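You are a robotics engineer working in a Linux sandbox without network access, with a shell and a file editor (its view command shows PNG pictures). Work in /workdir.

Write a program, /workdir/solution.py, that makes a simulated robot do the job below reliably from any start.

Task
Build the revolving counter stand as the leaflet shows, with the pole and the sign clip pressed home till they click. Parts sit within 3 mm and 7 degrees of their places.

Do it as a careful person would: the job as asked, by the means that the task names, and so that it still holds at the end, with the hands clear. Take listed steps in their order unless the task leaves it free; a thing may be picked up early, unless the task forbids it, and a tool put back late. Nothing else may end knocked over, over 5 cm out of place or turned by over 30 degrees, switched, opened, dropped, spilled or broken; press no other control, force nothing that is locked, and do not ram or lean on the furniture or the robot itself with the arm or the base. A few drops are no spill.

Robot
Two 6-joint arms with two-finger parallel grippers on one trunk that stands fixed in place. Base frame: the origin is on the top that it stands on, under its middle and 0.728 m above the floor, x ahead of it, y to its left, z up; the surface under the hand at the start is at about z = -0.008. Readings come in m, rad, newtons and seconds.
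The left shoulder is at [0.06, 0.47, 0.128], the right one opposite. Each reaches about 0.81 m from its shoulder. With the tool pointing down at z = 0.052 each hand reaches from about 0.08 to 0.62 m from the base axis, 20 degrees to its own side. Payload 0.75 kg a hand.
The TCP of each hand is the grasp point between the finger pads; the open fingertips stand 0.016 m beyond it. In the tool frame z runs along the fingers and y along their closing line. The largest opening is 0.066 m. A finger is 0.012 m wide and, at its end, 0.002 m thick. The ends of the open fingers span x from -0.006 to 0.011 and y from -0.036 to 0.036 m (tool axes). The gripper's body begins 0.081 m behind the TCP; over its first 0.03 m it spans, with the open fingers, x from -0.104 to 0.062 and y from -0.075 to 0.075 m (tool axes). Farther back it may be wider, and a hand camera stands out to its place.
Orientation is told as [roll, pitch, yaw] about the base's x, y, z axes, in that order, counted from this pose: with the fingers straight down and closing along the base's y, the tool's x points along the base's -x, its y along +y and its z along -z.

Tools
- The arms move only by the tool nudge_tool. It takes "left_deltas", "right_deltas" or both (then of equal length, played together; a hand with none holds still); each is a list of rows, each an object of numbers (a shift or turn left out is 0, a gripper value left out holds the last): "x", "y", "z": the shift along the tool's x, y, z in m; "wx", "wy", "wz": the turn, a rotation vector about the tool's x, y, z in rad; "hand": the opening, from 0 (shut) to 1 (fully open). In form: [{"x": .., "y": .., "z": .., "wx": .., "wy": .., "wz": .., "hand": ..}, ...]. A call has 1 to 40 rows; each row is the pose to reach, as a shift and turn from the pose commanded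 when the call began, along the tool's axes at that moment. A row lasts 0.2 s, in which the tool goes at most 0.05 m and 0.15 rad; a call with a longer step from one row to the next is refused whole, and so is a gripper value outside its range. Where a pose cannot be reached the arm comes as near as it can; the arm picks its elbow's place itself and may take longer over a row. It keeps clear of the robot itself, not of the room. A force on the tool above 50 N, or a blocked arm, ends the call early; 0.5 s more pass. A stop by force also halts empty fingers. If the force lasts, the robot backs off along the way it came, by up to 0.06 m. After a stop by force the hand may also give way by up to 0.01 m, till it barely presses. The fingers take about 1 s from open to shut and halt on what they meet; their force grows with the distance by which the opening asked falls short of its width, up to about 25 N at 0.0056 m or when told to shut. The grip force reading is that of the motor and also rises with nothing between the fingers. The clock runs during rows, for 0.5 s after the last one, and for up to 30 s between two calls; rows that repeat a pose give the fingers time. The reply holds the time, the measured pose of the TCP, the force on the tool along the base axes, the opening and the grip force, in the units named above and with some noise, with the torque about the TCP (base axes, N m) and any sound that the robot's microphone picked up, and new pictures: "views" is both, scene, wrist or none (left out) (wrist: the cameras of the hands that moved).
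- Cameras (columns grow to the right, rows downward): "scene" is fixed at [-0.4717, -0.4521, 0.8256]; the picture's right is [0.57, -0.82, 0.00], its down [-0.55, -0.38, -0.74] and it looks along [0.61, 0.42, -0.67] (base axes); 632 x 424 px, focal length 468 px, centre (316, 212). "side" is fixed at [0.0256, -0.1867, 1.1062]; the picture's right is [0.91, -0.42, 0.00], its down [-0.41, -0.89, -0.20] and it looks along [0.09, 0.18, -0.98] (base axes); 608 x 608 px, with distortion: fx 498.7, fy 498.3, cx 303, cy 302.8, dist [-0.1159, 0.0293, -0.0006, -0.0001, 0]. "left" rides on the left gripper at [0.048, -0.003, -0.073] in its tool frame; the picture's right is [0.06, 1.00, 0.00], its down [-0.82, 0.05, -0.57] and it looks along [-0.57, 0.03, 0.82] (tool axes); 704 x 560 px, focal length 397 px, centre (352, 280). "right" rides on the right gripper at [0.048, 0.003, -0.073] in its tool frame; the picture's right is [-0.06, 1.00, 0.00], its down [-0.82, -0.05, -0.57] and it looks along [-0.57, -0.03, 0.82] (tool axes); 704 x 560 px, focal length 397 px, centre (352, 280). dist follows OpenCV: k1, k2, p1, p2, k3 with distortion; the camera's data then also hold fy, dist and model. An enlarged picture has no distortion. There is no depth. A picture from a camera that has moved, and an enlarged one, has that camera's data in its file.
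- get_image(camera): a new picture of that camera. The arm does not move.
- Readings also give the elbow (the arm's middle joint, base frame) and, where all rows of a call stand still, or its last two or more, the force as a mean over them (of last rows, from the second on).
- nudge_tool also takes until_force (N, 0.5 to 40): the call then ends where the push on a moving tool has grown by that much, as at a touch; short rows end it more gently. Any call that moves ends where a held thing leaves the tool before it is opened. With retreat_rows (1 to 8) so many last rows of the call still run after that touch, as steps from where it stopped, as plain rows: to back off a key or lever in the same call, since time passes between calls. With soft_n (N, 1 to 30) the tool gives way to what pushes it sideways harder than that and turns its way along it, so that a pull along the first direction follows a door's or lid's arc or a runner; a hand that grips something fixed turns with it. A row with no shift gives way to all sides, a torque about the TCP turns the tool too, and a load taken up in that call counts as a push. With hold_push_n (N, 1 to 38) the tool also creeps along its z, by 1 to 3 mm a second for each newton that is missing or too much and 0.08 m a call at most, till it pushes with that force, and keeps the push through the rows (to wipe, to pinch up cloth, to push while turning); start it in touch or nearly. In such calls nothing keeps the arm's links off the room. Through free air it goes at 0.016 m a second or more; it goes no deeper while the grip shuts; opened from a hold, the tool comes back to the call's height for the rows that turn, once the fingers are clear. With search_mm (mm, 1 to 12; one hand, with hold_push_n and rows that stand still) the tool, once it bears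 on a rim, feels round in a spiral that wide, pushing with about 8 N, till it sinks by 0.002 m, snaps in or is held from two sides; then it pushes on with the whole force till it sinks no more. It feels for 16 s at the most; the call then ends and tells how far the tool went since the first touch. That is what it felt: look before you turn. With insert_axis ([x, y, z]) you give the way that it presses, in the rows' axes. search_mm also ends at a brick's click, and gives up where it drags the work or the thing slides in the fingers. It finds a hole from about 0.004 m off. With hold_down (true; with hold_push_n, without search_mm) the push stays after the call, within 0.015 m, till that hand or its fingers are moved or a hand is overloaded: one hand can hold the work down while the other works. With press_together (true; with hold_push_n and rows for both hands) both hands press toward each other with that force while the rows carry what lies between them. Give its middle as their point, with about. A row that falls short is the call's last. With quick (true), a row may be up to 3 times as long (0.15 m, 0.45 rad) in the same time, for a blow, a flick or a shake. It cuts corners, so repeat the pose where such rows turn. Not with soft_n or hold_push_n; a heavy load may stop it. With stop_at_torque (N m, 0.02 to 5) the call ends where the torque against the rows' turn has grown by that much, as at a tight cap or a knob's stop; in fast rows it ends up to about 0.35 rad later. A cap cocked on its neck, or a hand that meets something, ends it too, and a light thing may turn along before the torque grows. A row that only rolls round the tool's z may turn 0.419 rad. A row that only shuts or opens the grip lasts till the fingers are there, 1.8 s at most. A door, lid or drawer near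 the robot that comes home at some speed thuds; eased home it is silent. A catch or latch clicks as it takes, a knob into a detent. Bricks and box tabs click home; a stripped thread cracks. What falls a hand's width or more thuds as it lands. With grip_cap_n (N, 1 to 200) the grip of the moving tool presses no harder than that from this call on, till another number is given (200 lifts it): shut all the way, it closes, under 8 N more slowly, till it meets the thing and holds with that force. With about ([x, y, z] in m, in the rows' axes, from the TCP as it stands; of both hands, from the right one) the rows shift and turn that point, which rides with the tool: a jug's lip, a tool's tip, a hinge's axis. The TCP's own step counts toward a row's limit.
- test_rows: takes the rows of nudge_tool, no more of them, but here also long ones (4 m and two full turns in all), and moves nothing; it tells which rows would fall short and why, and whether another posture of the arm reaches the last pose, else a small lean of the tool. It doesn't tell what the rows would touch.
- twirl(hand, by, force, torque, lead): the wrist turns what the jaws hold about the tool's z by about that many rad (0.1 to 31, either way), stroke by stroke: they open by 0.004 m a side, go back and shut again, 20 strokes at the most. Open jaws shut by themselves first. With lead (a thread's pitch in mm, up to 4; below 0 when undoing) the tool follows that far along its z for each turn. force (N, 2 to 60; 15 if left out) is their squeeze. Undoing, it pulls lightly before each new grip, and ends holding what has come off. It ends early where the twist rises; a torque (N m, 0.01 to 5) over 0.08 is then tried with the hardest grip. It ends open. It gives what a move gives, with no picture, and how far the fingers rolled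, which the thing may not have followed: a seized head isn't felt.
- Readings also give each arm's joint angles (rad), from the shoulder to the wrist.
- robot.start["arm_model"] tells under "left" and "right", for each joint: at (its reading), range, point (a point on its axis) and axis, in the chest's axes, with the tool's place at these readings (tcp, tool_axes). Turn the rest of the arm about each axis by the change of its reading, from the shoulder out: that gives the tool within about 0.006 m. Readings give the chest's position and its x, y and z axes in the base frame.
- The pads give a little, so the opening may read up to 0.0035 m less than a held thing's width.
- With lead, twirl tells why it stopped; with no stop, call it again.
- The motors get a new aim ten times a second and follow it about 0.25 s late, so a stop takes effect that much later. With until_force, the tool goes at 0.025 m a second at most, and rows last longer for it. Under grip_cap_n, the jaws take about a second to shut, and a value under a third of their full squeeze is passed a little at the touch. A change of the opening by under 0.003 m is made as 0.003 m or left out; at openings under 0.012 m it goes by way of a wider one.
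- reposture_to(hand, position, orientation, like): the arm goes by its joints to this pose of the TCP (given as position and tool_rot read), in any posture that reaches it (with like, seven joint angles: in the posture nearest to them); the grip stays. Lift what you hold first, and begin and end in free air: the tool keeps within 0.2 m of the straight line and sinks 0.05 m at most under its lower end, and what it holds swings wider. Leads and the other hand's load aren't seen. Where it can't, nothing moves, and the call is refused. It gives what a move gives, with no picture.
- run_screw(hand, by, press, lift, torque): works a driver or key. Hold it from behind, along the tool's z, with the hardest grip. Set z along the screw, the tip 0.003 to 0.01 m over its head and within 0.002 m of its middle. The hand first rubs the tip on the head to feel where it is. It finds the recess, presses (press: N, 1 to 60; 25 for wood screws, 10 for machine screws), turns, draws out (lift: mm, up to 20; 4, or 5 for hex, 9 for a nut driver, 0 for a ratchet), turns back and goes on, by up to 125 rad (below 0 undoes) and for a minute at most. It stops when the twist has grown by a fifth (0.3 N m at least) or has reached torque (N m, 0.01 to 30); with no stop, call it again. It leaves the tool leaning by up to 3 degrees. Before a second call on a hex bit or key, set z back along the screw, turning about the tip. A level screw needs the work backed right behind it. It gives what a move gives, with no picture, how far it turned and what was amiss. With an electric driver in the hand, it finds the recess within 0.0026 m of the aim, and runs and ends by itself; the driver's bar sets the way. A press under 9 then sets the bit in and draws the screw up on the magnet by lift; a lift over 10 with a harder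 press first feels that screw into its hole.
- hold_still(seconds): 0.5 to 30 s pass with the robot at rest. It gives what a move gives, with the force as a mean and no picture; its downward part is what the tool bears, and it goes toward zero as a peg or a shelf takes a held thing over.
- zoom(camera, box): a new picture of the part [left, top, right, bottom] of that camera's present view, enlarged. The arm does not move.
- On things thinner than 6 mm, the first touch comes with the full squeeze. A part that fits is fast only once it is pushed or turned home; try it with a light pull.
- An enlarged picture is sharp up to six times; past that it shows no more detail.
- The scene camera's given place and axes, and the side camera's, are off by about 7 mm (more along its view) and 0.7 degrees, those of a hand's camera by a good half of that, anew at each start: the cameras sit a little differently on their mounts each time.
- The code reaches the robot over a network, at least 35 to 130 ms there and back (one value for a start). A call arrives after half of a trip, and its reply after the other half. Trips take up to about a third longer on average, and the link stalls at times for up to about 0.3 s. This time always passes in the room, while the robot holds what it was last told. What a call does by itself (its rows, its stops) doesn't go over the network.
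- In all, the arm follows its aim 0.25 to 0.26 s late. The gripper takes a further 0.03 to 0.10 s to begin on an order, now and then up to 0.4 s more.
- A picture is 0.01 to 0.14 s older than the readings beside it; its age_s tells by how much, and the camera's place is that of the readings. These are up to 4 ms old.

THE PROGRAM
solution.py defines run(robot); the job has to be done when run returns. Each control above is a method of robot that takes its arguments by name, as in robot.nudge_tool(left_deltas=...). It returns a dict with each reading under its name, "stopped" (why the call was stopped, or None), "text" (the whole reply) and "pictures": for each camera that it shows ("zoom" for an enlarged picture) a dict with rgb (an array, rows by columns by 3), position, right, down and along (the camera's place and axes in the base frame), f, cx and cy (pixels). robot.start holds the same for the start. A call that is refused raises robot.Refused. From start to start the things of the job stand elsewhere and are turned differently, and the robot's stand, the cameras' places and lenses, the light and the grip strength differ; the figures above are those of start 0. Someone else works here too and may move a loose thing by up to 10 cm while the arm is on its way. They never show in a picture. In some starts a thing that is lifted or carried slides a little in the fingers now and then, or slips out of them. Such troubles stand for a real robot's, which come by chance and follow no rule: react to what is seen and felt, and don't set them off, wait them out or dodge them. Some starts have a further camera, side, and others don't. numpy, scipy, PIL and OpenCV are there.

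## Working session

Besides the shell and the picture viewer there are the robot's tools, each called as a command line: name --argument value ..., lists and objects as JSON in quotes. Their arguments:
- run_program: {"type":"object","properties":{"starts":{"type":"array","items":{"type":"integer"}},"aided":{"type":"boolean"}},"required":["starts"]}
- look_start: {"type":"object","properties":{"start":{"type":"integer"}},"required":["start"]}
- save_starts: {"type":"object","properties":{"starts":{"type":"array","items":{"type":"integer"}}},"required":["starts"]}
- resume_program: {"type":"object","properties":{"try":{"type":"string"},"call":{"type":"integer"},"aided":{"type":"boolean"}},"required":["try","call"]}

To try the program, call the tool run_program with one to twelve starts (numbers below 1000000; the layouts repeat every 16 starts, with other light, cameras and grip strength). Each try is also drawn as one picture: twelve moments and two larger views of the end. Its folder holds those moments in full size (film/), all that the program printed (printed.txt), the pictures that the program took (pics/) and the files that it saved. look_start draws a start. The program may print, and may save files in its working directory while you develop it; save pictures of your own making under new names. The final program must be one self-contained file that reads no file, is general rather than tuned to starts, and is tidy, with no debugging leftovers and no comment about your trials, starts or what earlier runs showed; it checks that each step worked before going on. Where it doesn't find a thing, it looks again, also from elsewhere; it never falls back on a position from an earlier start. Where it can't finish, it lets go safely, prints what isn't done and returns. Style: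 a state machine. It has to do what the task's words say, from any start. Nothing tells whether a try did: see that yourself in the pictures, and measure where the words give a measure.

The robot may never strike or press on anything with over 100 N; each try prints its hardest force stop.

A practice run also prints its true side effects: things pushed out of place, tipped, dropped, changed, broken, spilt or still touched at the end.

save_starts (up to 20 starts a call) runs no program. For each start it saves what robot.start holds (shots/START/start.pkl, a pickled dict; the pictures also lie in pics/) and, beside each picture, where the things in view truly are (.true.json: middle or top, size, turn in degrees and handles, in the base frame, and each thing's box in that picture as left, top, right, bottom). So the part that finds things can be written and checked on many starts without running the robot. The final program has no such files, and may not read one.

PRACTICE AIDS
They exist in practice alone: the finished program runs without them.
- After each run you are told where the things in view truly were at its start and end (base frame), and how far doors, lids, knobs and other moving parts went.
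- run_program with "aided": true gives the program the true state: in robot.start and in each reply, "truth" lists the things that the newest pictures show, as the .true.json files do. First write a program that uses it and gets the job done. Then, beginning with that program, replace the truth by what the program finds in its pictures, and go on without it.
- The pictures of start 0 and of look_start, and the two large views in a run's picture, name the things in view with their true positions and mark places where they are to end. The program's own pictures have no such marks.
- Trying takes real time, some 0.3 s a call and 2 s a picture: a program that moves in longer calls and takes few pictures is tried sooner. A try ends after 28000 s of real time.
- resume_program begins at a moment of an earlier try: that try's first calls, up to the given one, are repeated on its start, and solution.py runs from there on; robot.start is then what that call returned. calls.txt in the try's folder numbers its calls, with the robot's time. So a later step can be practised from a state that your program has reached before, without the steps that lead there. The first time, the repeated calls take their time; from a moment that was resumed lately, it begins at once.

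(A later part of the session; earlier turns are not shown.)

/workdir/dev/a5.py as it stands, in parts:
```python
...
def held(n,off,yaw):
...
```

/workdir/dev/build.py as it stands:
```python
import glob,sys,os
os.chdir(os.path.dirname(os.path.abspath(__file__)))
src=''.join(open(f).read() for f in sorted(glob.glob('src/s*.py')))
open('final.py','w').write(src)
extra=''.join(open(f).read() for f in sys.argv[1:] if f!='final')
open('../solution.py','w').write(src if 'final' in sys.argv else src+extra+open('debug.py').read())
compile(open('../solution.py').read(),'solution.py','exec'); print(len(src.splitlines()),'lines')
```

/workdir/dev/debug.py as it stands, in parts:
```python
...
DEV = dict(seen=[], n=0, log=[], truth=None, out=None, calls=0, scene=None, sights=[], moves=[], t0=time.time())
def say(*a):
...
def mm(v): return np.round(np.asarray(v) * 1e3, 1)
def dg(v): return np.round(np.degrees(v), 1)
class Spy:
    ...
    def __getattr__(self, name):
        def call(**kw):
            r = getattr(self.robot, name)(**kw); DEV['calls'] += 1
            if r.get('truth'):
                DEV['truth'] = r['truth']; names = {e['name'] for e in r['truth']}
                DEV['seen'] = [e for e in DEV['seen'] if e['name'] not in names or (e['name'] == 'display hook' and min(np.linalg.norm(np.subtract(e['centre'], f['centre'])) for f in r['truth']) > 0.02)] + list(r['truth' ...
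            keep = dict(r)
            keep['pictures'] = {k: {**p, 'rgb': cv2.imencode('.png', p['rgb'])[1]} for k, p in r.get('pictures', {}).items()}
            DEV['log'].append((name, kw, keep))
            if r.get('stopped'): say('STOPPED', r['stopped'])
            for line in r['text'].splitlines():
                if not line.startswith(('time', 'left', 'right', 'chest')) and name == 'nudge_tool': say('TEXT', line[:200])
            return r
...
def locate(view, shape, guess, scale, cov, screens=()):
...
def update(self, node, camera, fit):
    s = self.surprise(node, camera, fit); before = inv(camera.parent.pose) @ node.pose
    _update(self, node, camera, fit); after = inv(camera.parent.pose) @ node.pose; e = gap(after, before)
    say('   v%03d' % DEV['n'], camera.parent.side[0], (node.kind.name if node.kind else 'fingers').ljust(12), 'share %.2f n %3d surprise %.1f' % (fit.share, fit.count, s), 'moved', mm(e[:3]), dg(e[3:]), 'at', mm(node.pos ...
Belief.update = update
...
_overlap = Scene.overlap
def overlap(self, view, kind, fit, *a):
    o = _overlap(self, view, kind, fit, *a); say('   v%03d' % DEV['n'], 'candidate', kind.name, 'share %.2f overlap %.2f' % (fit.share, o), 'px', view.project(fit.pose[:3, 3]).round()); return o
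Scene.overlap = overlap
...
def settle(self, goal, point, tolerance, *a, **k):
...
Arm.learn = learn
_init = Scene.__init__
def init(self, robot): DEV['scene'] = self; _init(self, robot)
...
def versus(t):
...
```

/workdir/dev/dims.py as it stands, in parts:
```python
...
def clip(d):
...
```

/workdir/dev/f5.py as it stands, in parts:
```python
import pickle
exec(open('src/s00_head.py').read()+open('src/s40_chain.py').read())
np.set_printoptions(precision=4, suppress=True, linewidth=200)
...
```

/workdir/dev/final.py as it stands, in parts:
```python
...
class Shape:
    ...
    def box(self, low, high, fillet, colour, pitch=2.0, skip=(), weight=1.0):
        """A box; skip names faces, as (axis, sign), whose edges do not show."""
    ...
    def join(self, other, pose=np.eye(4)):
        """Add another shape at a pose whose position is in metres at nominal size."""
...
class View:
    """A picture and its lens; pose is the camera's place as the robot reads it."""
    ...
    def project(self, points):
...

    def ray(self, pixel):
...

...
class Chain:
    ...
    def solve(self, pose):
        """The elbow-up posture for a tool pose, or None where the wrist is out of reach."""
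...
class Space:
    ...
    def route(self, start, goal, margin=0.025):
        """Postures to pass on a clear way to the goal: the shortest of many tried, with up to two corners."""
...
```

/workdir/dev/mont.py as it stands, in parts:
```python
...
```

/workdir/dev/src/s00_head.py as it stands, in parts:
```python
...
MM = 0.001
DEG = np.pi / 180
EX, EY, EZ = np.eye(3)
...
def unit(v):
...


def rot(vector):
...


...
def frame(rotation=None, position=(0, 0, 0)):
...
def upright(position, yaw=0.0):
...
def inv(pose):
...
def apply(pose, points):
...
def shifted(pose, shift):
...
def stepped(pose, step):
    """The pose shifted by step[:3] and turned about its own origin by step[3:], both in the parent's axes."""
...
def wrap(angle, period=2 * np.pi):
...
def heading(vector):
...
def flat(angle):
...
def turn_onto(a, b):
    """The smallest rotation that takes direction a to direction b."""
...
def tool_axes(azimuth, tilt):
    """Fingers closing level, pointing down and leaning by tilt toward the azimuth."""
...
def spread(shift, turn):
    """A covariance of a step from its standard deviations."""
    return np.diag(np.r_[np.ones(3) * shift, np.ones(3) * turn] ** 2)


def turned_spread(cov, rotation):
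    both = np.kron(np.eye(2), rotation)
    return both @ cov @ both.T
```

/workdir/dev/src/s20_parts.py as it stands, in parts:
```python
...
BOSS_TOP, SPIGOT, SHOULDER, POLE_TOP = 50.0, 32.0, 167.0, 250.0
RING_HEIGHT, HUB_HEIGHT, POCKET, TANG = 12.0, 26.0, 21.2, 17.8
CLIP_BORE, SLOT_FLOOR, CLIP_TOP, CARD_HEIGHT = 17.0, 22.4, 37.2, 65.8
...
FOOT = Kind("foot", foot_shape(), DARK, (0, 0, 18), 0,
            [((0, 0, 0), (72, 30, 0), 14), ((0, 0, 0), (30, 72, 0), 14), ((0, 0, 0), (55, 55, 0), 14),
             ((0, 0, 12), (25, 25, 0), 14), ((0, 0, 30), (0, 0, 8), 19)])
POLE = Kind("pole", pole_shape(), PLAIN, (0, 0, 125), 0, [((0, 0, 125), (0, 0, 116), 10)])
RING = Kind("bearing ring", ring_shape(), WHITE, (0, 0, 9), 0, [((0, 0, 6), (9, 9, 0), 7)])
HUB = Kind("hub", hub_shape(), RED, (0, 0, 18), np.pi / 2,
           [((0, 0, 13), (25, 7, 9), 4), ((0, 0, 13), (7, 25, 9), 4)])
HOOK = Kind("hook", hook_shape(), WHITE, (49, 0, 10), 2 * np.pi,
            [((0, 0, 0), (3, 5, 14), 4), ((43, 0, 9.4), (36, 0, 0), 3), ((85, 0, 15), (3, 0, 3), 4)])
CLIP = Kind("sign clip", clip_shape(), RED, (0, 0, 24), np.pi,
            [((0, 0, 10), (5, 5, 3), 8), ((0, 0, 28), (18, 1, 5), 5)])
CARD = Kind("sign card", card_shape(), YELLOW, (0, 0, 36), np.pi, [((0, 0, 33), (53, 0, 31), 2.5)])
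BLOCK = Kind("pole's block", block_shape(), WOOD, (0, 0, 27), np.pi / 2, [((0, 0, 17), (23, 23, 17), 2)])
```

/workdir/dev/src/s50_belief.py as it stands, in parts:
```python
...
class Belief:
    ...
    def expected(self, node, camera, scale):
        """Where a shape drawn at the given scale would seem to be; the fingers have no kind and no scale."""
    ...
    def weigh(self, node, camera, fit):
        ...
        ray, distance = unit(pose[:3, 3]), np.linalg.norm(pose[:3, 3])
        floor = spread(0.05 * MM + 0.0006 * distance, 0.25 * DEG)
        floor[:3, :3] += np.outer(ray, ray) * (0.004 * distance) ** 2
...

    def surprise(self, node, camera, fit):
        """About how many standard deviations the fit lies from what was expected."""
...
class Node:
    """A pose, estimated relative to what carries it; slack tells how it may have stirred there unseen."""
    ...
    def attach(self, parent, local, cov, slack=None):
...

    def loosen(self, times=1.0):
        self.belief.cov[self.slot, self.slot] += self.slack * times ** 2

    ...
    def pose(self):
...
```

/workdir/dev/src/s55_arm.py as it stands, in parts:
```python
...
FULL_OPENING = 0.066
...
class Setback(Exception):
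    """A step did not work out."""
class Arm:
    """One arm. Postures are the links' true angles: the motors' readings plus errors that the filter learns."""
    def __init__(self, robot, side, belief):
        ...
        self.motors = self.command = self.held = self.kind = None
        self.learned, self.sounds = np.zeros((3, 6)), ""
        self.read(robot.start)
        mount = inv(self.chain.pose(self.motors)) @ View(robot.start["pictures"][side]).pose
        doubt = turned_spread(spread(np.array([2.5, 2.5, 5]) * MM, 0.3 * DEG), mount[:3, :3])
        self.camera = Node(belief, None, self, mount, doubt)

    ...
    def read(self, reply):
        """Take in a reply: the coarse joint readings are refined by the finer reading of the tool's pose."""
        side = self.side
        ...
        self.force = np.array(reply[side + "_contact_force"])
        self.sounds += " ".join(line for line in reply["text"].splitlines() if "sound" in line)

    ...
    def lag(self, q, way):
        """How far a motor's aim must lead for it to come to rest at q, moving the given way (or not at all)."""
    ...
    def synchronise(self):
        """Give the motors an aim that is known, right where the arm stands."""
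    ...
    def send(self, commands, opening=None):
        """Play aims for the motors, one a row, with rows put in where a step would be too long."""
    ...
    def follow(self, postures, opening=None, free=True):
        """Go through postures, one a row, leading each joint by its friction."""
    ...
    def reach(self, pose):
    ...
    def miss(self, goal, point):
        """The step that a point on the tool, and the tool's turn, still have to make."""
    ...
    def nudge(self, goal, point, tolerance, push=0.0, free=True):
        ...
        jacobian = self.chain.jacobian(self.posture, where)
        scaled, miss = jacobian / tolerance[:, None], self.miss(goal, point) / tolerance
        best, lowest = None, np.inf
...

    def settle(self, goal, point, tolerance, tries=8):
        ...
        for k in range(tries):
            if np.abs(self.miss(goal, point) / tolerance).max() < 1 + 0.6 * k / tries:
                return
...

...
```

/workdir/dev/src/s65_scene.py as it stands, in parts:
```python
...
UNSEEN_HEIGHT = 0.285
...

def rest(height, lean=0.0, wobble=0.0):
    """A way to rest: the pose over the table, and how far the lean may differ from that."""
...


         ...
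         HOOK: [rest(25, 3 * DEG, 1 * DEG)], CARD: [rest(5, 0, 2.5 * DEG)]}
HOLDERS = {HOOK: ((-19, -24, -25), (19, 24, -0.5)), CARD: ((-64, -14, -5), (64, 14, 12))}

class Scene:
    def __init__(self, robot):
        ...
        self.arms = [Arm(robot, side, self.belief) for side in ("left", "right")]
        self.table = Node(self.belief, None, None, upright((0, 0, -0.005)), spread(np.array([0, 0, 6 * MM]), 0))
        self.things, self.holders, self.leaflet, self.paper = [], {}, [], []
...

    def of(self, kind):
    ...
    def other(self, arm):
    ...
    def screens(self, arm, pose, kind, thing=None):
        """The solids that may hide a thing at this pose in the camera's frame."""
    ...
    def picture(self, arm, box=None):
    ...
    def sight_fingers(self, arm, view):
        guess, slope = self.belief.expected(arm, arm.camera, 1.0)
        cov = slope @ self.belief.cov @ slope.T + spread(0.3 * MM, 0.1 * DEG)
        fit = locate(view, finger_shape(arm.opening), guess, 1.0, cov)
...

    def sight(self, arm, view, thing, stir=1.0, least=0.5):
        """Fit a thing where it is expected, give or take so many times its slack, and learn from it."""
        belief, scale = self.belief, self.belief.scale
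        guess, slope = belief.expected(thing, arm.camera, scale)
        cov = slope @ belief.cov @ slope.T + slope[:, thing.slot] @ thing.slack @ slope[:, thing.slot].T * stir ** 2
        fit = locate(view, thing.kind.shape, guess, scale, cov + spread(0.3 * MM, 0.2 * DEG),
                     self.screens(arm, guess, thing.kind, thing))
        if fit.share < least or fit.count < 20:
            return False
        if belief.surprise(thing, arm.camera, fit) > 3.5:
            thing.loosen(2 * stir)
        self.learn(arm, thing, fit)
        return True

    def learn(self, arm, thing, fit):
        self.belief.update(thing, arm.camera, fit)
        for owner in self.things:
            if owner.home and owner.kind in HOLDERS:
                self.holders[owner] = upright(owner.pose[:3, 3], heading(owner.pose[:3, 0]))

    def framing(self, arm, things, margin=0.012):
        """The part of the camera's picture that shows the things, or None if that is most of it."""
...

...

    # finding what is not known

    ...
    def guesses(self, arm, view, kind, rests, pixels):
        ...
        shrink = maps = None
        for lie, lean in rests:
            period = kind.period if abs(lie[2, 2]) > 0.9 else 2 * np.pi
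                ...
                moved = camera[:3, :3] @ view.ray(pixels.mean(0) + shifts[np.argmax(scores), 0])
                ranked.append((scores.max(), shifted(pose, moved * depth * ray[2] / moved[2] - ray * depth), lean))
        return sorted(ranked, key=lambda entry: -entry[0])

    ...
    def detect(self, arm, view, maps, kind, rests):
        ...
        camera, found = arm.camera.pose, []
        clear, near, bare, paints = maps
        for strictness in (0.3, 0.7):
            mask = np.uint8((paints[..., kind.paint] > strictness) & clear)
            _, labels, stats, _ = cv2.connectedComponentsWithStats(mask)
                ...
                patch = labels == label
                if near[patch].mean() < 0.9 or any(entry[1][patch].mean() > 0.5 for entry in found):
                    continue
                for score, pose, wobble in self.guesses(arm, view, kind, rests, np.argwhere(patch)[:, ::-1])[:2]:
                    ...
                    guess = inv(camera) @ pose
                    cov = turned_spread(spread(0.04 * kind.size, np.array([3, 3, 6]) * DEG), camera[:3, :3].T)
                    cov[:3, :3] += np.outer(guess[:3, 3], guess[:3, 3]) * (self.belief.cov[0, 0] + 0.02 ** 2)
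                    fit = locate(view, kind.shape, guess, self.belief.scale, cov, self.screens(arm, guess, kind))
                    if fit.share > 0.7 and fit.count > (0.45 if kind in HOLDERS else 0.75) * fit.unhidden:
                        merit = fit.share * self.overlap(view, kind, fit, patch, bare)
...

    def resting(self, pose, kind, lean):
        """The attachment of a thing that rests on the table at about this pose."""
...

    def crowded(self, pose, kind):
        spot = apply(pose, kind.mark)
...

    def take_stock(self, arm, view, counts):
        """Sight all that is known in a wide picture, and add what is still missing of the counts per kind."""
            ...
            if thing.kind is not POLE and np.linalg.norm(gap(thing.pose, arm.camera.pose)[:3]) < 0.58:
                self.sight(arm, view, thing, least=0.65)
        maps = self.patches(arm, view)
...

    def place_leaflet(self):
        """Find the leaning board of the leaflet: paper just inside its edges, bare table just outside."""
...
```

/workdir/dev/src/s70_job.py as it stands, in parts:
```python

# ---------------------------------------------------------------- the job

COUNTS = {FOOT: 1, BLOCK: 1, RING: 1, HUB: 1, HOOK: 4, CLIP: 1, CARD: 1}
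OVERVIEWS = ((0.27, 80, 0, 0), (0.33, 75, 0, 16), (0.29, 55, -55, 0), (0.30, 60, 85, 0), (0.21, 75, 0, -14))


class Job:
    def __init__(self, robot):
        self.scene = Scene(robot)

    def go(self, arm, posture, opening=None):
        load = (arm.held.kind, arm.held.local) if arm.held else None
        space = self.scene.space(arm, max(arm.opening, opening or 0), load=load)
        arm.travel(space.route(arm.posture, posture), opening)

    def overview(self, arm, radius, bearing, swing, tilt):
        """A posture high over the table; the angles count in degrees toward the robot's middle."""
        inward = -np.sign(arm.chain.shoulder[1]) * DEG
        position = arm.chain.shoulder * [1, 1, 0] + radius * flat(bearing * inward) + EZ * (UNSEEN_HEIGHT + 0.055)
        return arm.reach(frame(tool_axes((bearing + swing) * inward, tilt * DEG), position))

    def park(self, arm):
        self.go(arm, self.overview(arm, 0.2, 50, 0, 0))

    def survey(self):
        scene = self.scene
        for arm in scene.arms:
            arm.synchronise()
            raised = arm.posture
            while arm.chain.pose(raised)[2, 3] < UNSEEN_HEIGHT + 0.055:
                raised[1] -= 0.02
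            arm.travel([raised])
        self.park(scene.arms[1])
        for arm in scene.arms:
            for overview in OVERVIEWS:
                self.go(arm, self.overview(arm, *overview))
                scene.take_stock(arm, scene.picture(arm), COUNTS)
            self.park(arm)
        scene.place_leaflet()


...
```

```bash
cd /workdir/dev; python3 - <<'E'
s=open('src/s00_head.py').read()
s=s.replace('''def turned_spread(cov, rotation):
    both = np.kron(np.eye(2), rotation)
    return both @ cov @ both.T
''','''def turned_spread(cov, rotation):
    both = np.kron(np.eye(2), rotation)
    return both @ cov @ both.T


def carried_spread(cov, offset):
    """The covariance of the step at an offset from the point that it is given for."""
    lever = np.eye(6)
    lever[:3, 3:] = np.cross(np.eye(3), offset).T
    return lever @ cov @ lever.T


def gauge(axes, shift, turn):
    """The matrix that measures a step in units of tolerances, given in millimetres and degrees along the axes."""
    return np.kron(np.eye(2), axes.T) / np.r_[np.ones(3) * shift * MM, np.ones(3) * turn * DEG][:, None]
''')
s=s.replace('''    """A covariance of a step from its standard deviations."""
    return np.diag(np.r_[np.ones(3) * shift, np.ones(3) * turn] ** 2)''','''    """A covariance of a step from its standard deviations in millimetres and degrees."""
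    return np.diag(np.r_[np.ones(3) * shift * MM, np.ones(3) * turn * DEG] ** 2)''')
open('src/s00_head.py','w').write(s)

s=open('src/s50_belief.py').read()
s=s.replace("floor = spread(0.05 * MM + 0.0006 * distance, 0.25 * DEG)","floor = spread(0.05 + 0.6 * distance, 0.25)")
open('src/s50_belief.py','w').write(s)

s=open('src/s55_arm.py').read()
s=s.replace("spread(np.array([2.5, 2.5, 5]) * MM, 0.3 * DEG)","spread((2.5, 2.5, 5), 0.3)")
s=s.replace("scaled, miss = jacobian / tolerance[:, None], self.miss(goal, point) / tolerance","scaled, miss = tolerance @ jacobian, tolerance @ self.miss(goal, point)")
s=s.replace("np.abs(self.miss(goal, point) / tolerance).max()","np.abs(tolerance @ self.miss(goal, point)).max()")
s=s.replace('''        self.sounds += " ".join(line for line in reply["text"].splitlines() if "sound" in line)''','''        self.clicked |= "click" in reply["text"]''')
s=s.replace('''self.learned, self.sounds = np.zeros((3, 6)), ""''','''self.learned, self.clicked = np.zeros((3, 6)), False''')
open('src/s55_arm.py','w').write(s)

s=open('src/s65_scene.py').read()
a=s.index('def rest('); b=s.index('HOLDERS =')
s=s[:a]+'''def rest(height, lean=0.0, wobble=(0.1, 0.1)):
    """A way to rest: the pose over the table, and by how many degrees it may lean about the two level axes."""
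    return frame(rot(EY * lean * DEG), EZ * height * MM), wobble


RESTS = {FOOT: [rest(0)], BLOCK: [rest(0)], RING: [rest(0)], HUB: [rest(0)], CLIP: [rest(0)],
         HOOK: [rest(25, 3, (0.7, 1))], CARD: [rest(5, 0, (2.5, 0.2))]}
'''+s[b:]
s=s.replace("spread(np.array([0, 0, 6 * MM]), 0)","spread((0, 0, 6), 0)").replace("spread(0.3 * MM, 0.1 * DEG)","spread(0.3, 0.1)").replace("spread(0.3 * MM, 0.2 * DEG)","spread(0.3, 0.2)")
s=s.replace("spread(0.04 * kind.size, np.array([3, 3, 6]) * DEG)","spread(40 * kind.size, (3, 3, 6))")
a=s.index('    def sight(self'); b=s.index('    def learn')
s=s[:a]+'''    def sight(self, arm, view, thing, stir=1.0, least=0.5):
        """Fit a thing where it is expected, give or take so many times its slack, and learn from it."""
        belief, scale = self.belief, self.belief.scale
        guess, slope = belief.expected(thing, arm.camera, scale)
        cov = slope @ belief.cov @ slope.T + spread(0.3, 0.2)
        for node in thing.lineage():
            cov += slope[:, node.slot] @ node.slack @ slope[:, node.slot].T * stir ** 2
        fit = locate(view, thing.kind.shape, guess, scale, cov, self.screens(arm, guess, thing.kind, thing))
        if fit.share < least or fit.count < 20:
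            return False
        if belief.surprise(thing, arm.camera, fit) > 3.5:
            before = belief.cov.copy()
            for node in thing.lineage():
                node.loosen(2 * stir)
            if belief.surprise(thing, arm.camera, fit) > 4.5:
                belief.cov = before
                return False
        self.learn(arm, thing, fit)
        return True

'''+s[b:]
a=s.index('    def framing'); b=s.index('    # finding what is not known')
s=s[:a]+'''    def closeup(self, arm, point, radius):
        """A picture of a ball in the room: enlarged, unless the ball fills most of the camera's view."""
        lens, spot = View(self.robot.start["pictures"][arm.side]), apply(inv(arm.camera.pose), point)
        size = lens.size * max(2 * radius / max(spot[2], 1e-3) * lens.focal[1] / lens.size[1], 0.25)
        if size[0] > 0.8 * lens.size[0]:
            return self.picture(arm)
        corner = np.clip(lens.project(spot) - size / 2, 0, lens.size - size)
        return self.picture(arm, np.r_[corner, corner + size])

    def look(self, arm, things, point=None, radius=1.0):
        """Take one picture of the things; returns those that were seen in it, where expected or a bit farther off."""
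        view = self.picture(arm) if point is None else self.closeup(arm, point, radius)
        return [thing for thing in things if self.sight(arm, view, thing) or self.sight(arm, view, thing, 3, 0.6)]

'''+s[b:]
s=s.replace("for lie, lean in rests:","for lie, wobble in rests:").replace("ranked.append((scores.max(), shifted(pose, moved * depth * ray[2] / moved[2] - ray * depth), lean))","""pose = shifted(pose, moved * depth * ray[2] / moved[2] - ray * depth)
                ranked.append((scores.max(), pose, wobble))""")
s=s.replace('''        clear, near, bare, paints = maps
        for strictness''','''        clear, near, bare, paints = maps
        brink = cv2.erode(np.uint8(clear), np.ones((5, 5), np.uint8), borderValue=0) == 0
        for strictness''')
s=s.replace("if near[patch].mean() < 0.9 or any(entry[1][patch].mean() > 0.5 for entry in found):\n                    continue","""if near[patch].mean() < 0.9 or brink[patch].mean() > 0.01:
                    continue
                if any(entry[1][patch].mean() > 0.5 for entry in found):
                    continue""")
s=s.replace("if fit.share > 0.7 and fit.count > (0.45 if kind in HOLDERS else 0.75) * fit.unhidden:","if fit.share > (0.8 if kind is HOOK else 0.7) and fit.count > 0.55 * fit.unhidden:")
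a=s.index('    def resting'); b=s.index('    def crowded')
s=s[:a]+'''    def resting(self, pose, kind, wobble):
        """The attachment of a thing that rests on the table at about this pose."""
        turns = kind.period > 0 or abs(pose[2, 2]) < 0.9
        lift = 3 if kind is BLOCK else 1.5 if max(wobble) > 0.1 else 0.15
        axes = rot(EZ * heading(pose[:3, 0]))
        return (self.table, inv(self.table.pose) @ pose,
                turned_spread(spread((50, 50, lift), (*wobble, 10 * turns)), axes),
                turned_spread(spread((2, 2, 0.1 * lift), (wobble[0] / 3, wobble[1] / 3, 3 * turns)), axes))

'''+s[b:]
s=s.replace("self.sight(arm, view, thing, least=0.65)","self.sight(arm, view, thing, 0.3, 0.65)")
open('src/s65_scene.py','w').write(s)

s=open('src/s50_belief.py').read()
s=s.replace('''    def loosen(self''','''    def lineage(self):
        """This thing and the things that bear it."""
        return [self] + (self.parent.lineage() if self.parent.kind else [])

    def loosen(self''')
open('src/s50_belief.py','w').write(s)

open('src/s68_grips.py','w').write('''

# ---------------------------------------------------------------- how each part is held and where it goes

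FINGERTIP = np.array([3.4, 0, 16]) * MM


class Method:
    """How a part is handled; lengths in millimetres at nominal size, angles in degrees.

    point, bite: the point of the part that is gripped, and how far the fingertips reach past it
    azimuth, tilts: the fingers' lean in the part's frame, up to its symmetry
    width, gap: the width that is gripped, and the room that the open fingers leave on each side
    hover: how far back along the fingers the hand first looks at the part
    base, seat: the kind that takes the part, and the part's place on it
    tip, travel: the point that goes in first, and its way from the mouth to the seat
    shift, turn: how exactly the part has to be lined up over the mouth, in its own axes
    """

    def __init__(self, point, bite, azimuth, tilts, width, gap, hover, base, seat, tip, travel, shift, turn,
                 clicks=False):
        self.point, self.seat, self.tip = (np.array(vector) * MM for vector in (point, seat, tip))
        self.bite, self.width, self.gap, self.hover, self.travel = np.array([bite, width, gap, hover, travel]) * MM
        self.azimuth, self.tilts = azimuth * DEG, np.array(tilts) * DEG
        self.base, self.shift, self.turn, self.clicks = base, np.array(shift), np.array(turn), clicks

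    def grip(self, scale, turn, tilt):
        """The tool's pose in the part's frame."""
        axes = tool_axes(self.azimuth, tilt)
        return upright((0, 0, 0), turn) @ frame(axes, self.point * scale - axes @ (FINGERTIP - EZ * self.bite))


METHODS = {
    POLE: Method((0, 0, SHOULDER + 9), 6, 0, (3,), 14, 14, 100, FOOT, (0, 0, BOSS_TOP - SPIGOT),
                 (0, 0, 0), SPIGOT, (0.7, 0.7, 2), (0.8, 0.8, 10), clicks=True),
    RING: Method((0, 0, 8), 4.5, 0, (22, 12, 2), 32, 9, 45, POLE, (0, 0, SHOULDER),
                 (0, 0, 0), POLE_TOP - SHOULDER, (0.8, 0.8, 2), (1, 1, 10)),
    HUB: Method((-21.5, 0, 16), 6, 0, (22, 12, 2), 20.8, 8, 50, POLE, (0, 0, SHOULDER + RING_HEIGHT),
                (0, 0, 0), POLE_TOP - SHOULDER - RING_HEIGHT, (0.8, 0.8, 2), (0.7, 0.7, 5)),
    HOOK: Method((0.5, 0, 10), 5, 180, (32, 24, 16), 18, 7, 45, HUB, (POCKET, 0, HUB_HEIGHT),
                 (0, 0, -TANG), TANG, (0.5, 0.5, 1.2), (1, 1, 1.2)),
    CLIP: Method((0, 0, 28.5), 5, 0, (40, 32, 24), 11, 9, 45, POLE, (0, 0, POLE_TOP - CLIP_BORE),
                 (0, 0, 0), CLIP_BORE, (0.8, 0.8, 2), (0.8, 0.8, 2), clicks=True),
    CARD: Method((-40, 0, 35), 8, 0, (55, 48, 40), 2.5, 12, 45, CLIP, (0, 0, SLOT_FLOOR),
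                 (0, 0, 0), CLIP_TOP - SLOT_FLOOR, (1.0, 0.35, 1.2), (1, 1, 0.6)),
}


def symmetries(kind):
    period = kind.period or 15 * DEG
    return np.arange(0, 2 * np.pi - 0.01, period)
''')

open('src/s70_job.py','w').write('''

# ---------------------------------------------------------------- the job

COUNTS = {FOOT: 1, BLOCK: 1, RING: 1, HUB: 1, HOOK: 4, CLIP: 1, CARD: 1}
STEPS = (POLE, RING, HUB, HOOK, HOOK, HOOK, HOOK, CLIP, CARD)
OVERVIEWS = ((0.21, 75, 0, -14), (0.27, 80, 0, 0), (0.29, 55, -55, 0), (0.30, 60, 85, 0), (0.33, 75, 0, 16))
ROUGH = gauge(np.eye(3), 1.2, 1.5)


class Job:
    """The state machine: each state is a method that does one thing, checks it and returns the next state."""

    def __init__(self, robot):
        self.scene = Scene(robot)
        self.fitted, self.setbacks = [], 0
        self.arm = self.part = self.method = self.grip = self.base = self.seat = None

    def run(self):
        state = self.survey
        while state:
            state = state()

    # moving about

    def go(self, arm, posture, opening=None):
        load = (arm.held.kind, arm.held.local) if arm.held else None
        space = self.scene.space(arm, max(arm.opening, opening or 0), load=load)
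        arm.travel(space.route(arm.posture, posture), opening)

    def overview(self, arm, radius, bearing, swing, tilt):
        """A posture high over the table; the angles count in degrees toward the robot's middle."""
        inward = -np.sign(arm.chain.shoulder[1]) * DEG
        position = arm.chain.shoulder * [1, 1, 0] + radius * flat(bearing * inward) + EZ * (UNSEEN_HEIGHT + 0.055)
        return arm.reach(frame(tool_axes((bearing + swing) * inward, tilt * DEG), position))

    def park(self, arm):
        posture = self.overview(arm, 0.2, 50, 0, 0)
        if np.abs(posture - arm.posture).max() > 0.15:
            self.go(arm, posture, FULL_OPENING)

    # planning

    def hovering(self, tool):
        """Where the hand looks from before it goes to a grip, and where it withdraws to."""
        return shifted(tool, -tool[:3, 2] * self.method.hover + EZ * 0.012)

    def opening(self):
        return self.method.width * self.scene.belief.scale + 2 * self.method.gap

    def awkwardness(self, arm, space, poses):
        """A cost of going through tool poses; endless where one is out of reach or too near to something."""
        postures = [arm.chain.solve(pose) for pose in poses]
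        if any(posture is None for posture in postures):
            return np.inf
        slack, clearance = min(map(arm.chain.slack, postures)), space.clearance(postures).min()
        if slack < 0.02 or clearance < 0:
            return np.inf
        return 0.3 * (postures[0][3] ** 2 + postures[0][5] ** 2) + 0.05 / slack + 0.01 / (clearance + 0.003)

    def choose_grip(self, arm):
        """The least awkward tool pose in the part's frame, and its cost."""
        scene, part, method = self.scene, self.part, self.method
        space = scene.space(arm, self.opening(), skip=[part], tips=False)
        options = []
        for rank, tilt in enumerate(method.tilts):
            for turn in symmetries(part.kind):
                grip = method.grip(scene.belief.scale, turn, tilt)
                tool = part.pose @ grip
                options.append((rank + self.awkwardness(arm, space, [tool, self.hovering(tool)]), grip))
        return min(options, key=lambda option: option[0])

    def facing(self):
        """The heading from the stand to the arm that hangs the hooks."""
        return heading(self.scene.arms[1].chain.shoulder - self.scene.of(FOOT)[0].pose[:3, 3])

    def free_pockets(self):
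        hub = self.scene.of(HUB)[0]
        taken = [heading(hook.local[:3, 0]) for hook in self.fitted if hook.parent is hub]
        return [turn for turn in symmetries(HUB) if all(abs(wrap(turn - other)) > 0.7 for other in taken)]

    def choose_seat(self):
        """The part's pose on its base that suits the way it is held; hub and clip are lined up for what follows."""
        scene, arm, kind = self.scene, self.arm, self.part.kind
        base, offset = self.base.pose, self.method.seat * scene.belief.scale
        yaw = heading(base[:3, 0])
        if kind is HOOK:
            turns = self.free_pockets()
        elif kind is HUB:
            turns = symmetries(kind) + self.facing() - yaw
        elif kind is CLIP:
            turns = symmetries(HUB) + heading(scene.of(HUB)[0].pose[:3, 0]) - yaw
        else:
            turns = symmetries(kind)
        space = scene.space(arm, self.opening(), skip=self.base.lineage() + self.fitted, tips=False)
        options = []
        for turn in turns:
            seat = upright((0, 0, 0), turn) @ upright(offset)
            tool = base @ seat @ inv(self.part.local)
            options.append((self.awkwardness(arm, space, [tool, shifted(tool, EZ * (self.method.travel + 0.03))]), seat))
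        cost, seat = min(options, key=lambda option: option[0])
        if cost == np.inf:
            raise Setback("the place of the " + kind.name + " is out of reach")
        return seat

    # the held part and its seat

    def aim(self, height):
        """The tool pose that holds the part so high over its seat, the part's tip on the tool, and the tolerances."""
        seat = self.base.pose @ self.seat
        return (shifted(seat, seat[:3, 2] * height) @ inv(self.part.local),
                apply(self.part.local, self.method.tip * self.scene.belief.scale),
                gauge(seat[:3, :3], self.method.shift, self.method.turn))

    def height(self):
        """How high the part's tip stands over its place."""
        tip = self.method.tip * self.scene.belief.scale
        return apply(inv(self.base.pose @ self.seat) @ self.part.pose, tip)[2] - tip[2]

    def travel(self):
        return self.method.travel * self.scene.belief.scale

    def hold(self):
        """Take the part to ride with the tool, squared and centred by the fingers."""
        arm, part, scale = self.arm, self.part, self.scene.belief.scale
        local = inv(arm.pose) @ part.pose
        pivot = FINGERTIP - EZ * self.method.bite
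        normal = local[:3, :3] @ self.grip[:3, 1]
        if part.kind.period == 0:
            normal = unit(EY - local[:3, 2] * local[1, 2])
        local = frame(turn_onto(normal, EY), pivot) @ shifted(local, -pivot)
        local[1, 3] -= apply(local, apply(self.grip, pivot))[1]
        lever = local[:3, 3] - pivot
        part.attach(arm, local, carried_spread(spread((1.2, 0.2, 1.2), (0.7, 2, 0.7)), lever),
                    carried_spread(spread((1, 0.1, 1), (0.3, 2, 0.3)), lever))
        arm.held = part

    def watch(self):
        """Look at the held part and at its base in one picture."""
        mouth = apply(self.base.pose @ self.seat, self.method.tip * self.scene.belief.scale + EZ * self.travel())
        self.part.loosen(0.2)
        for node in self.base.lineage():
            node.loosen(0.15)
        seen = self.scene.look(self.arm, [self.base, self.part], mouth, 0.05)
        if self.base not in seen:
            raise Setback("the " + self.base.kind.name + " is not where it was")

    # the states

    def survey(self):
        scene = self.scene
        for arm in scene.arms:
            arm.synchronise()
            raised = arm.posture
            while arm.chain.pose(raised)[2, 3] < UNSEEN_HEIGHT + 0.055:
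                raised[1] -= 0.02
            arm.travel([raised])
        for arm in scene.arms[::-1]:
            self.park(scene.other(arm))
            for overview in OVERVIEWS:
                self.go(arm, self.overview(arm, *overview))
                scene.take_stock(arm, scene.picture(arm), COUNTS)
        scene.place_leaflet()
        pole = Node(scene.belief, POLE, scene.of(BLOCK)[0], upright(EZ * 5 * MM), spread((1, 1, 3), (0.7, 0.7, 0)),
                    spread(0.5, (0.3, 0.3, 0)))
        scene.things.append(pole)
        return self.choose

    def choose(self):
        scene = self.scene
        if len(self.fitted) == len(STEPS):
            return self.finish
        kind = STEPS[len(self.fitted)]
        self.method, self.base = METHODS[kind], scene.of(METHODS[kind].base)[0]
        self.part = max((thing for thing in scene.of(kind) if thing not in self.fitted), key=lambda each: each.pose[1, 3])
        self.arm = scene.arms[kind in (HOOK, CLIP, CARD)]
        self.park(scene.other(self.arm))
        if kind is HOOK and abs(self.hub_turn()) > 30 * DEG and len(self.free_pockets()) < 4:
            return self.turn_hub
        return self.approach

    def hub_turn(self):
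        """The least turn of the hub that makes a free pocket face the arm; forward where that is as good."""
        yaw = heading(self.base.pose[:3, 0])
        return min((wrap(self.facing() - yaw - turn) for turn in self.free_pockets()),
                   key=lambda angle: abs(angle - 0.5))

    def turn_hub(self):
        scene, arm, hub = self.scene, self.arm, self.base
        hooks = [thing for thing in self.fitted if thing.parent is hub]
        angle, facing, radius = self.hub_turn(), self.facing(), 0.075 * scene.belief.scale
        hook = min(hooks, key=lambda each: abs(wrap(heading(each.pose[:3, 0]) + angle / 3 - facing)))
        behind = np.sign(angle) / radius

        def pusher(bearing, lift=0.0):
            axes = tool_axes(facing + np.pi, 20 * DEG)
            tip = hub.pose[:3, 3] + radius * flat(bearing) + EZ * (HUB_HEIGHT * MM * scene.belief.scale + lift)
            return frame(axes, tip - axes @ FINGERTIP)

        self.go(arm, arm.reach(pusher(heading(hook.pose[:3, 0]) - 0.024 * behind, 0.045)), 0.0)
        scene.look(arm, [hub] + hooks)
        start, angle = heading(hook.pose[:3, 0]), self.hub_turn()
        arm.glide(pusher(start - 0.024 * behind))
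        bearings = np.linspace(start - 0.024 * behind, start + angle - 0.009 * behind, 3 + int(abs(angle) / 0.11))
        arm.follow([arm.reach(pusher(bearing)) for bearing in bearings[1:]])
        arm.follow([arm.reach(pusher(bearings[-1] - 0.008 * behind, lift)) for lift in (0.004, 0.025, 0.045)])
        hub.local = stepped(hub.local, np.r_[0, 0, 0, EZ * angle])
        hub.loosen(2)
        return self.choose

    def approach(self):
        scene, arm, part = self.scene, self.arm, self.part
        cost, self.grip = self.choose_grip(arm)
        if cost == np.inf:
            raise Setback("the " + part.kind.name + " is out of reach")
        self.go(arm, arm.reach(self.hovering(part.pose @ self.grip)), self.opening())
        if not scene.look(arm, [part]):
            raise Setback("the " + part.kind.name + " is not where it was")
        return self.grasp

    def grasp(self):
        scene, arm, part = self.scene, self.arm, self.part
        tool = part.pose @ self.grip
        arm.glide(shifted(tool, -tool[:3, 2] * 0.018))
        if not scene.look(arm, [part]):
            raise Setback("the " + part.kind.name + " is not where it was")
        tool = part.pose @ self.grip
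        arm.glide(tool, 0.007)
        arm.settle(tool, FINGERTIP, ROUGH, 5)
        arm.fingers(0.0)
        if abs(arm.opening + 0.001 - self.method.width * scene.belief.scale) > 0.003:
            raise Setback("the fingers missed the " + part.kind.name)
        self.hold()
        return self.lift

    def lift(self):
        arm, part = self.arm, self.part
        arm.glide(shifted(arm.pose, EZ * 0.05), 0.008)
        if not self.scene.look(arm, [part]):
            raise Setback("the " + part.kind.name + " is not seen in the hand")
        return self.carry

    def carry(self):
        arm = self.arm
        self.seat = self.choose_seat()
        self.go(arm, arm.reach(self.aim(self.travel() + 0.028)[0]))
        self.watch()
        arm.glide(self.aim(self.travel() + 0.008)[0], 0.007)
        return self.enter

    def enter(self):
        arm, mouth = self.arm, self.travel()
        for attempt in range(8):
            self.watch()
            arm.settle(*self.aim(mouth + 0.003))
            for depth in (0.002, 0.006):
                arm.nudge(*self.aim(mouth - depth), free=False)
            if self.height() < mouth - 0.003:
                return self.lower
            arm.nudge(*self.aim(mouth + 0.005))
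        raise Setback("the " + self.part.kind.name + " does not go in")

    def lower(self):
        arm = self.arm
        if self.height() > 0.014:
            arm.glide(self.aim(0.005)[0], 0.007, free=False)
        for _ in range(2):
            arm.nudge(*self.aim(-0.001), free=False)
        return self.press if self.method.clicks else self.release

    def press(self):
        arm = self.arm
        arm.clicked = False
        for push in (10, 18, 26, 33, 39):
            arm.nudge(*self.aim(self.height() - 0.002), push=push, free=False)
            if arm.clicked:
                break
        arm.send([arm.motors + arm.lag(arm.motors, np.zeros(6))])
        return self.release

    def release(self):
        scene, arm, part = self.scene, self.arm, self.part
        arm.fingers(self.opening())
        arm.held = None
        turns = part.kind is HUB or part.kind is CLIP
        lean = {POLE: 0.3, HOOK: 1.5, CARD: 1.5}.get(part.kind, 0.7)
        part.attach(self.base, self.seat, spread((0.3, 0.3, 1), (lean, lean, 2 * turns)),
                    spread((0.1, 0.1, 0.3), (lean / 3, lean / 3, 3 * (part.kind is HUB))))
        for node in self.base.lineage():
            node.loosen(0.5)
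        arm.glide(self.hovering(arm.pose))
        return self.check

    def check(self):
        self.scene.look(self.arm, [self.base, self.part])
        self.fitted.append(self.part)
        return self.choose

    def finish(self):
        for arm in self.scene.arms:
            self.park(arm)


def run(robot):
    Job(robot).run()
''')
s=open('debug.py').read()
s=s.replace("_init = Scene.__init__","""def traced(name):
    f = getattr(Job, name)
    def g(self, *a, **k):
        DEV['job'] = self; say('==', name, self.part.kind.name if self.part else '')
        return f(self, *a, **k)
    setattr(Job, name, g)
for name in 'survey choose turn_hub approach grasp lift carry enter lower press release check finish recover find'.split():
    if hasattr(Job, name): traced(name)
_nudge = Arm.nudge
def nudge(self, goal, point, tolerance, push=0.0, free=True):
    m0 = self.miss(goal, point); _nudge(self, goal, point, tolerance, push, free); m = self.miss(goal, point)
    if not free: say('   nudge push', push, 'from', mm(m0[:3]), 'to', mm(m[:3]), dg(m[3:]), 'h', mm(DEV['job'].height()), 'F', self.force)
Arm.nudge = nudge
_fingers = Arm.fingers
def fingers(self, opening): _fingers(self, opening); say('   fingers', mm(opening), '->', mm(self.opening))
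Arm.fingers = fingers
_glide = Arm.glide
def glide(self, goal, *a, **k): _glide(self, goal, *a, **k); m = self.miss(goal, FINGERTIP); say('   glide miss', mm(m[:3]), dg(m[3:]), 'F', self.force)
Arm.glide = glide
_init = Scene.__init__""")
s=s.replace("'at', mm(node.pose[:3, 3]), 's %.4f' % self.scale)","'off', versus(node) if node.kind else '', 's %.4f' % self.scale)")
s=s.replace("_overlap(self, view, kind, fit, *a); say(","_overlap(self, view, kind, fit, *a); DEV.get('verbose') and say(")
s=s.replace("if not line.startswith(('time', 'left', 'right', 'chest')) and name == 'nudge_tool'","if not line.startswith(('time', 'left', 'right', 'chest')) and name == 'nudge_tool' and line.strip()")
open('debug.py','w').write(s)
E
python3 build.py
```

```text
1706 lines
```

run_program --starts '[0]' --aided true

```text
start 0: the program ran to its end; ended at 64 s after 32 calls; force stops 0; side effects: spin pole is still touched; picture: runs/013_start0/film.png
truly, at the start (base frame, m): cast stand foot middle [0.186, 0.063, 0.016], turned -113.0 degrees; bearing ring middle [0.041, 0.188, -0.002], turned -108.0 degrees; hook hub middle [0.092, 0.336, 0.005], turned -42.0 degrees; display hook middle [0.087, -0.149, 0.016], turned -1.0 degrees; display hook middle [0.086, -0.194, 0.016], turned -1.0 degrees; display hook middle [0.085, -0.24, 0.016], turned -1.0 degrees; display hook middle [0.084, -0.285, 0.016], turned -1.0 degrees; sign card middle [0.244, -0.26, 0.028], turned -91.0 degrees; stand pole middle [0.266, 0.249, 0.115], turned -91.0 degrees; sign clip middle [0.164, -0.162, 0.01], turned -83.0 degrees; leaflet middle [0.423, -0.351, 0.134], turned -101.0 degrees; carton of carded spares middle [0.552, 0.533, 0.042], turned -95.0 degrees
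truly, at the end (base frame, m): cast stand foot middle [0.186, 0.063, 0.016], turned -113.0 degrees; bearing ring middle [0.041, 0.188, -0.002], turned -108.0 degrees; hook hub middle [0.092, 0.336, 0.005], turned -42.0 degrees; display hook middle [0.087, -0.149, 0.016], turned -1.0 degrees; display hook middle [0.086, -0.194, 0.016], turned -1.0 degrees; display hook middle [0.085, -0.24, 0.016], turned -1.0 degrees; display hook middle [0.084, -0.285, 0.016], turned -1.0 degrees; sign card middle [0.244, -0.26, 0.028], turned -91.0 degrees; stand pole middle [0.267, 0.249, 0.115], turned -91.0 degrees; sign clip middle [0.164, -0.162, 0.01], turned -83.0 degrees; leaflet middle [0.423, -0.351, 0.134], turned -101.0 degrees; carton of carded spares middle [0.552, 0.533, 0.042], turned -95.0 degrees
Traceback (most recent call last):
  File "solution.py", line 1820, in run
    try: _run(Spy(robot))
         ~~~~^^^^^^^^^^^^
  File "solution.py", line 1706, in run
    Job(robot).run()
    ~~~~~~~~~~~~~~^^
  File "solution.py", line 1423, in run
    state = state()
  File "solution.py", line 1784, in g
    return f(self, *a, **k)
  File "solution.py", line 1633, in grasp
    raise Setback("the fingers missed the " + part.kind.name)
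<run_path>.Setback: the fingers missed the pole
```

```bash
cd /workdir/runs/013_start0; grep -v "^ \|^$" log.txt | cut -c1-170 | awk '/== choose/{p=1} p' | head -50; ls *.jpg | tail -3; python3 ../../dev/mont.py ../../dev/m.png 2 1 v013.jpg v014.jpg
```

```text
[ 26] == choose 
[ 26] == approach pole
[ 28]    v013 l pole         share 0.84 n 178 surprise 0.8 moved [-1.2 -0.2 -0.9] [ 0.  -0.2  0. ] off [-1.5  4.2 -1.5] s 0.9297
[ 28] == grasp pole
[ 29]    glide miss [-0.7 -0.2 -1. ] [-0.2  0.  -0.2] F [-0.6 -1.3  6.4]
[ 30]    v014 l pole         share 0.68 n 178 surprise 0.5 moved [ 0.3 -0.   0.8] [ 0.   0.1 -0. ] off [-1.4  4.1 -1.9] s 0.9300
[ 31]    glide miss [-0.5 -0.5  0.1] [0.1 0.3 0.2] F [-0.3  0.   6.7]
[ 31]    settle 0 from [-0.5 -0.5  0.1] to [-0.5 -0.5  0.1] [0.1 0.3 0.2]
[ 32]    fingers 0.0 -> 17.5
[ 32] Traceback (most recent call last):
<run_path>.Setback: the fingers missed the pole
[ 32] scale 0.9300 +- 0.0033 table -8.8
[ 32] left offsets [ 0.1 -0.2  1.1  1.1 -0.1  2.7] flex [ 0.  -0.2 -0.  -0.   0.2  0. ] learned [ 0.5  0.2  1.6  0.   0.2 -0.3] [-2.8 -4.4  1.   0.  -1.4 -0.1]
[ 32] right offsets [-0.2  2.3 -2.9  1.   0.3 -3. ] flex [  0.    1.   -0.6  -1.  -10.4   0. ] learned [ 1.6 -0.5 -0.8  0.   0.8  3.1] [-2.6 -0.2  0.9  0.4 -0.5 -0. ]
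[ 32] foot         [186.2  67.7  -8.6] yaw -0.0 tilt [0.  0.1] off [ 0.2  4.8 -1.4]
[ 32] hook         [  46.4 -280.9   13.9] yaw -0.4 tilt [2.4 0.2] off [ 1.8  3.8 -2.2]
[ 32] hook         [  47.9 -235.    15.6] yaw -0.6 tilt [ 2.1 -0.1] off [ 2.3  4.6 -0.4]
[ 32] hook         [  48.2 -189.1   14.7] yaw -0.7 tilt [2.6 0. ] off [ 1.6  4.5 -1.6]
[ 32] hook         [  49.3 -143.3   14.8] yaw -1.0 tilt [ 2.5 -0.1] off [ 1.7  5.  -1.4]
[ 32] sign clip    [ 166.8 -157.5   -8.8] yaw 97.2 tilt [0. 0.] off [ 2.8  4.5 -1.5]
[ 32] bearing ring [ 40.9 190.6  -8.8] yaw -0.0 tilt [0. 0.] off [-0.1  2.6 -1.2]
[ 32] sign card    [ 247.9 -256.1   -4.7] yaw 89.5 tilt [0.8 0.1] off [ 4.4  4.  -2.1]
[ 32] hub          [ 90.6 338.8  -8.7] yaw 49.0 tilt [ 0. -0.] off [-1.4  2.8 -1.6]
[ 32] pole's block [264.7 253.3  -8.2] yaw -0.8 tilt [-0.  0.] off [-2.4  4.3 -2.3]
[ 32] pole         [264.9 252.9  -3.1] yaw -0.8 tilt [-0.1  0.1] off [-2.4  4.1 -1.9]
[ 32] leaflet off [ 1.2 22.5] dyaw 0.3 dwidth -50.8
[ 32] real 47 s, cpu 14 s
v012.jpg
v013.jpg
v014.jpg
```

View /workdir/dev/m.png

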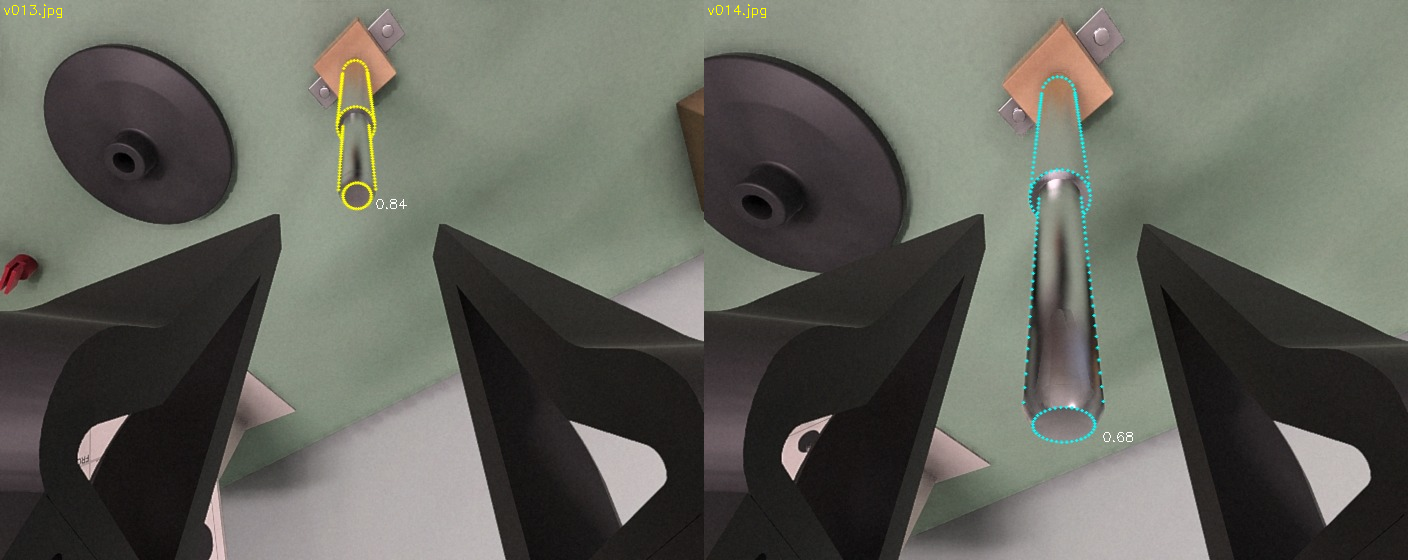

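```bash
cd /workdir/runs/013_start0; ls pics | tail -5; python3 - <<'E'
import cv2,numpy as np,glob,pickle
start,log,_=pickle.load(open('rec.pkl','rb'))
P=[cv2.imdecode(list(r['pictures'].values())[0]['rgb'],1)[...,::-1] for n,k,r in log if r['pictures']]
T=[]
for im,ov,box in((P[-2],'v013.jpg',(315,85,395,225)),(P[-1],'v014.jpg',(315,120,395,260))):
    for i in(im,cv2.imread(ov)): T.append(cv2.resize(i[box[1]:box[3],box[0]:box[2]],None,fx=5,fy=5,interpolation=cv2.INTER_CUBIC))
cv2.imwrite('../../dev/m.png',np.hstack(T))
E
```

```text
034_left.png
037_left.json
037_left.png
039_left.json
039_left.png
```

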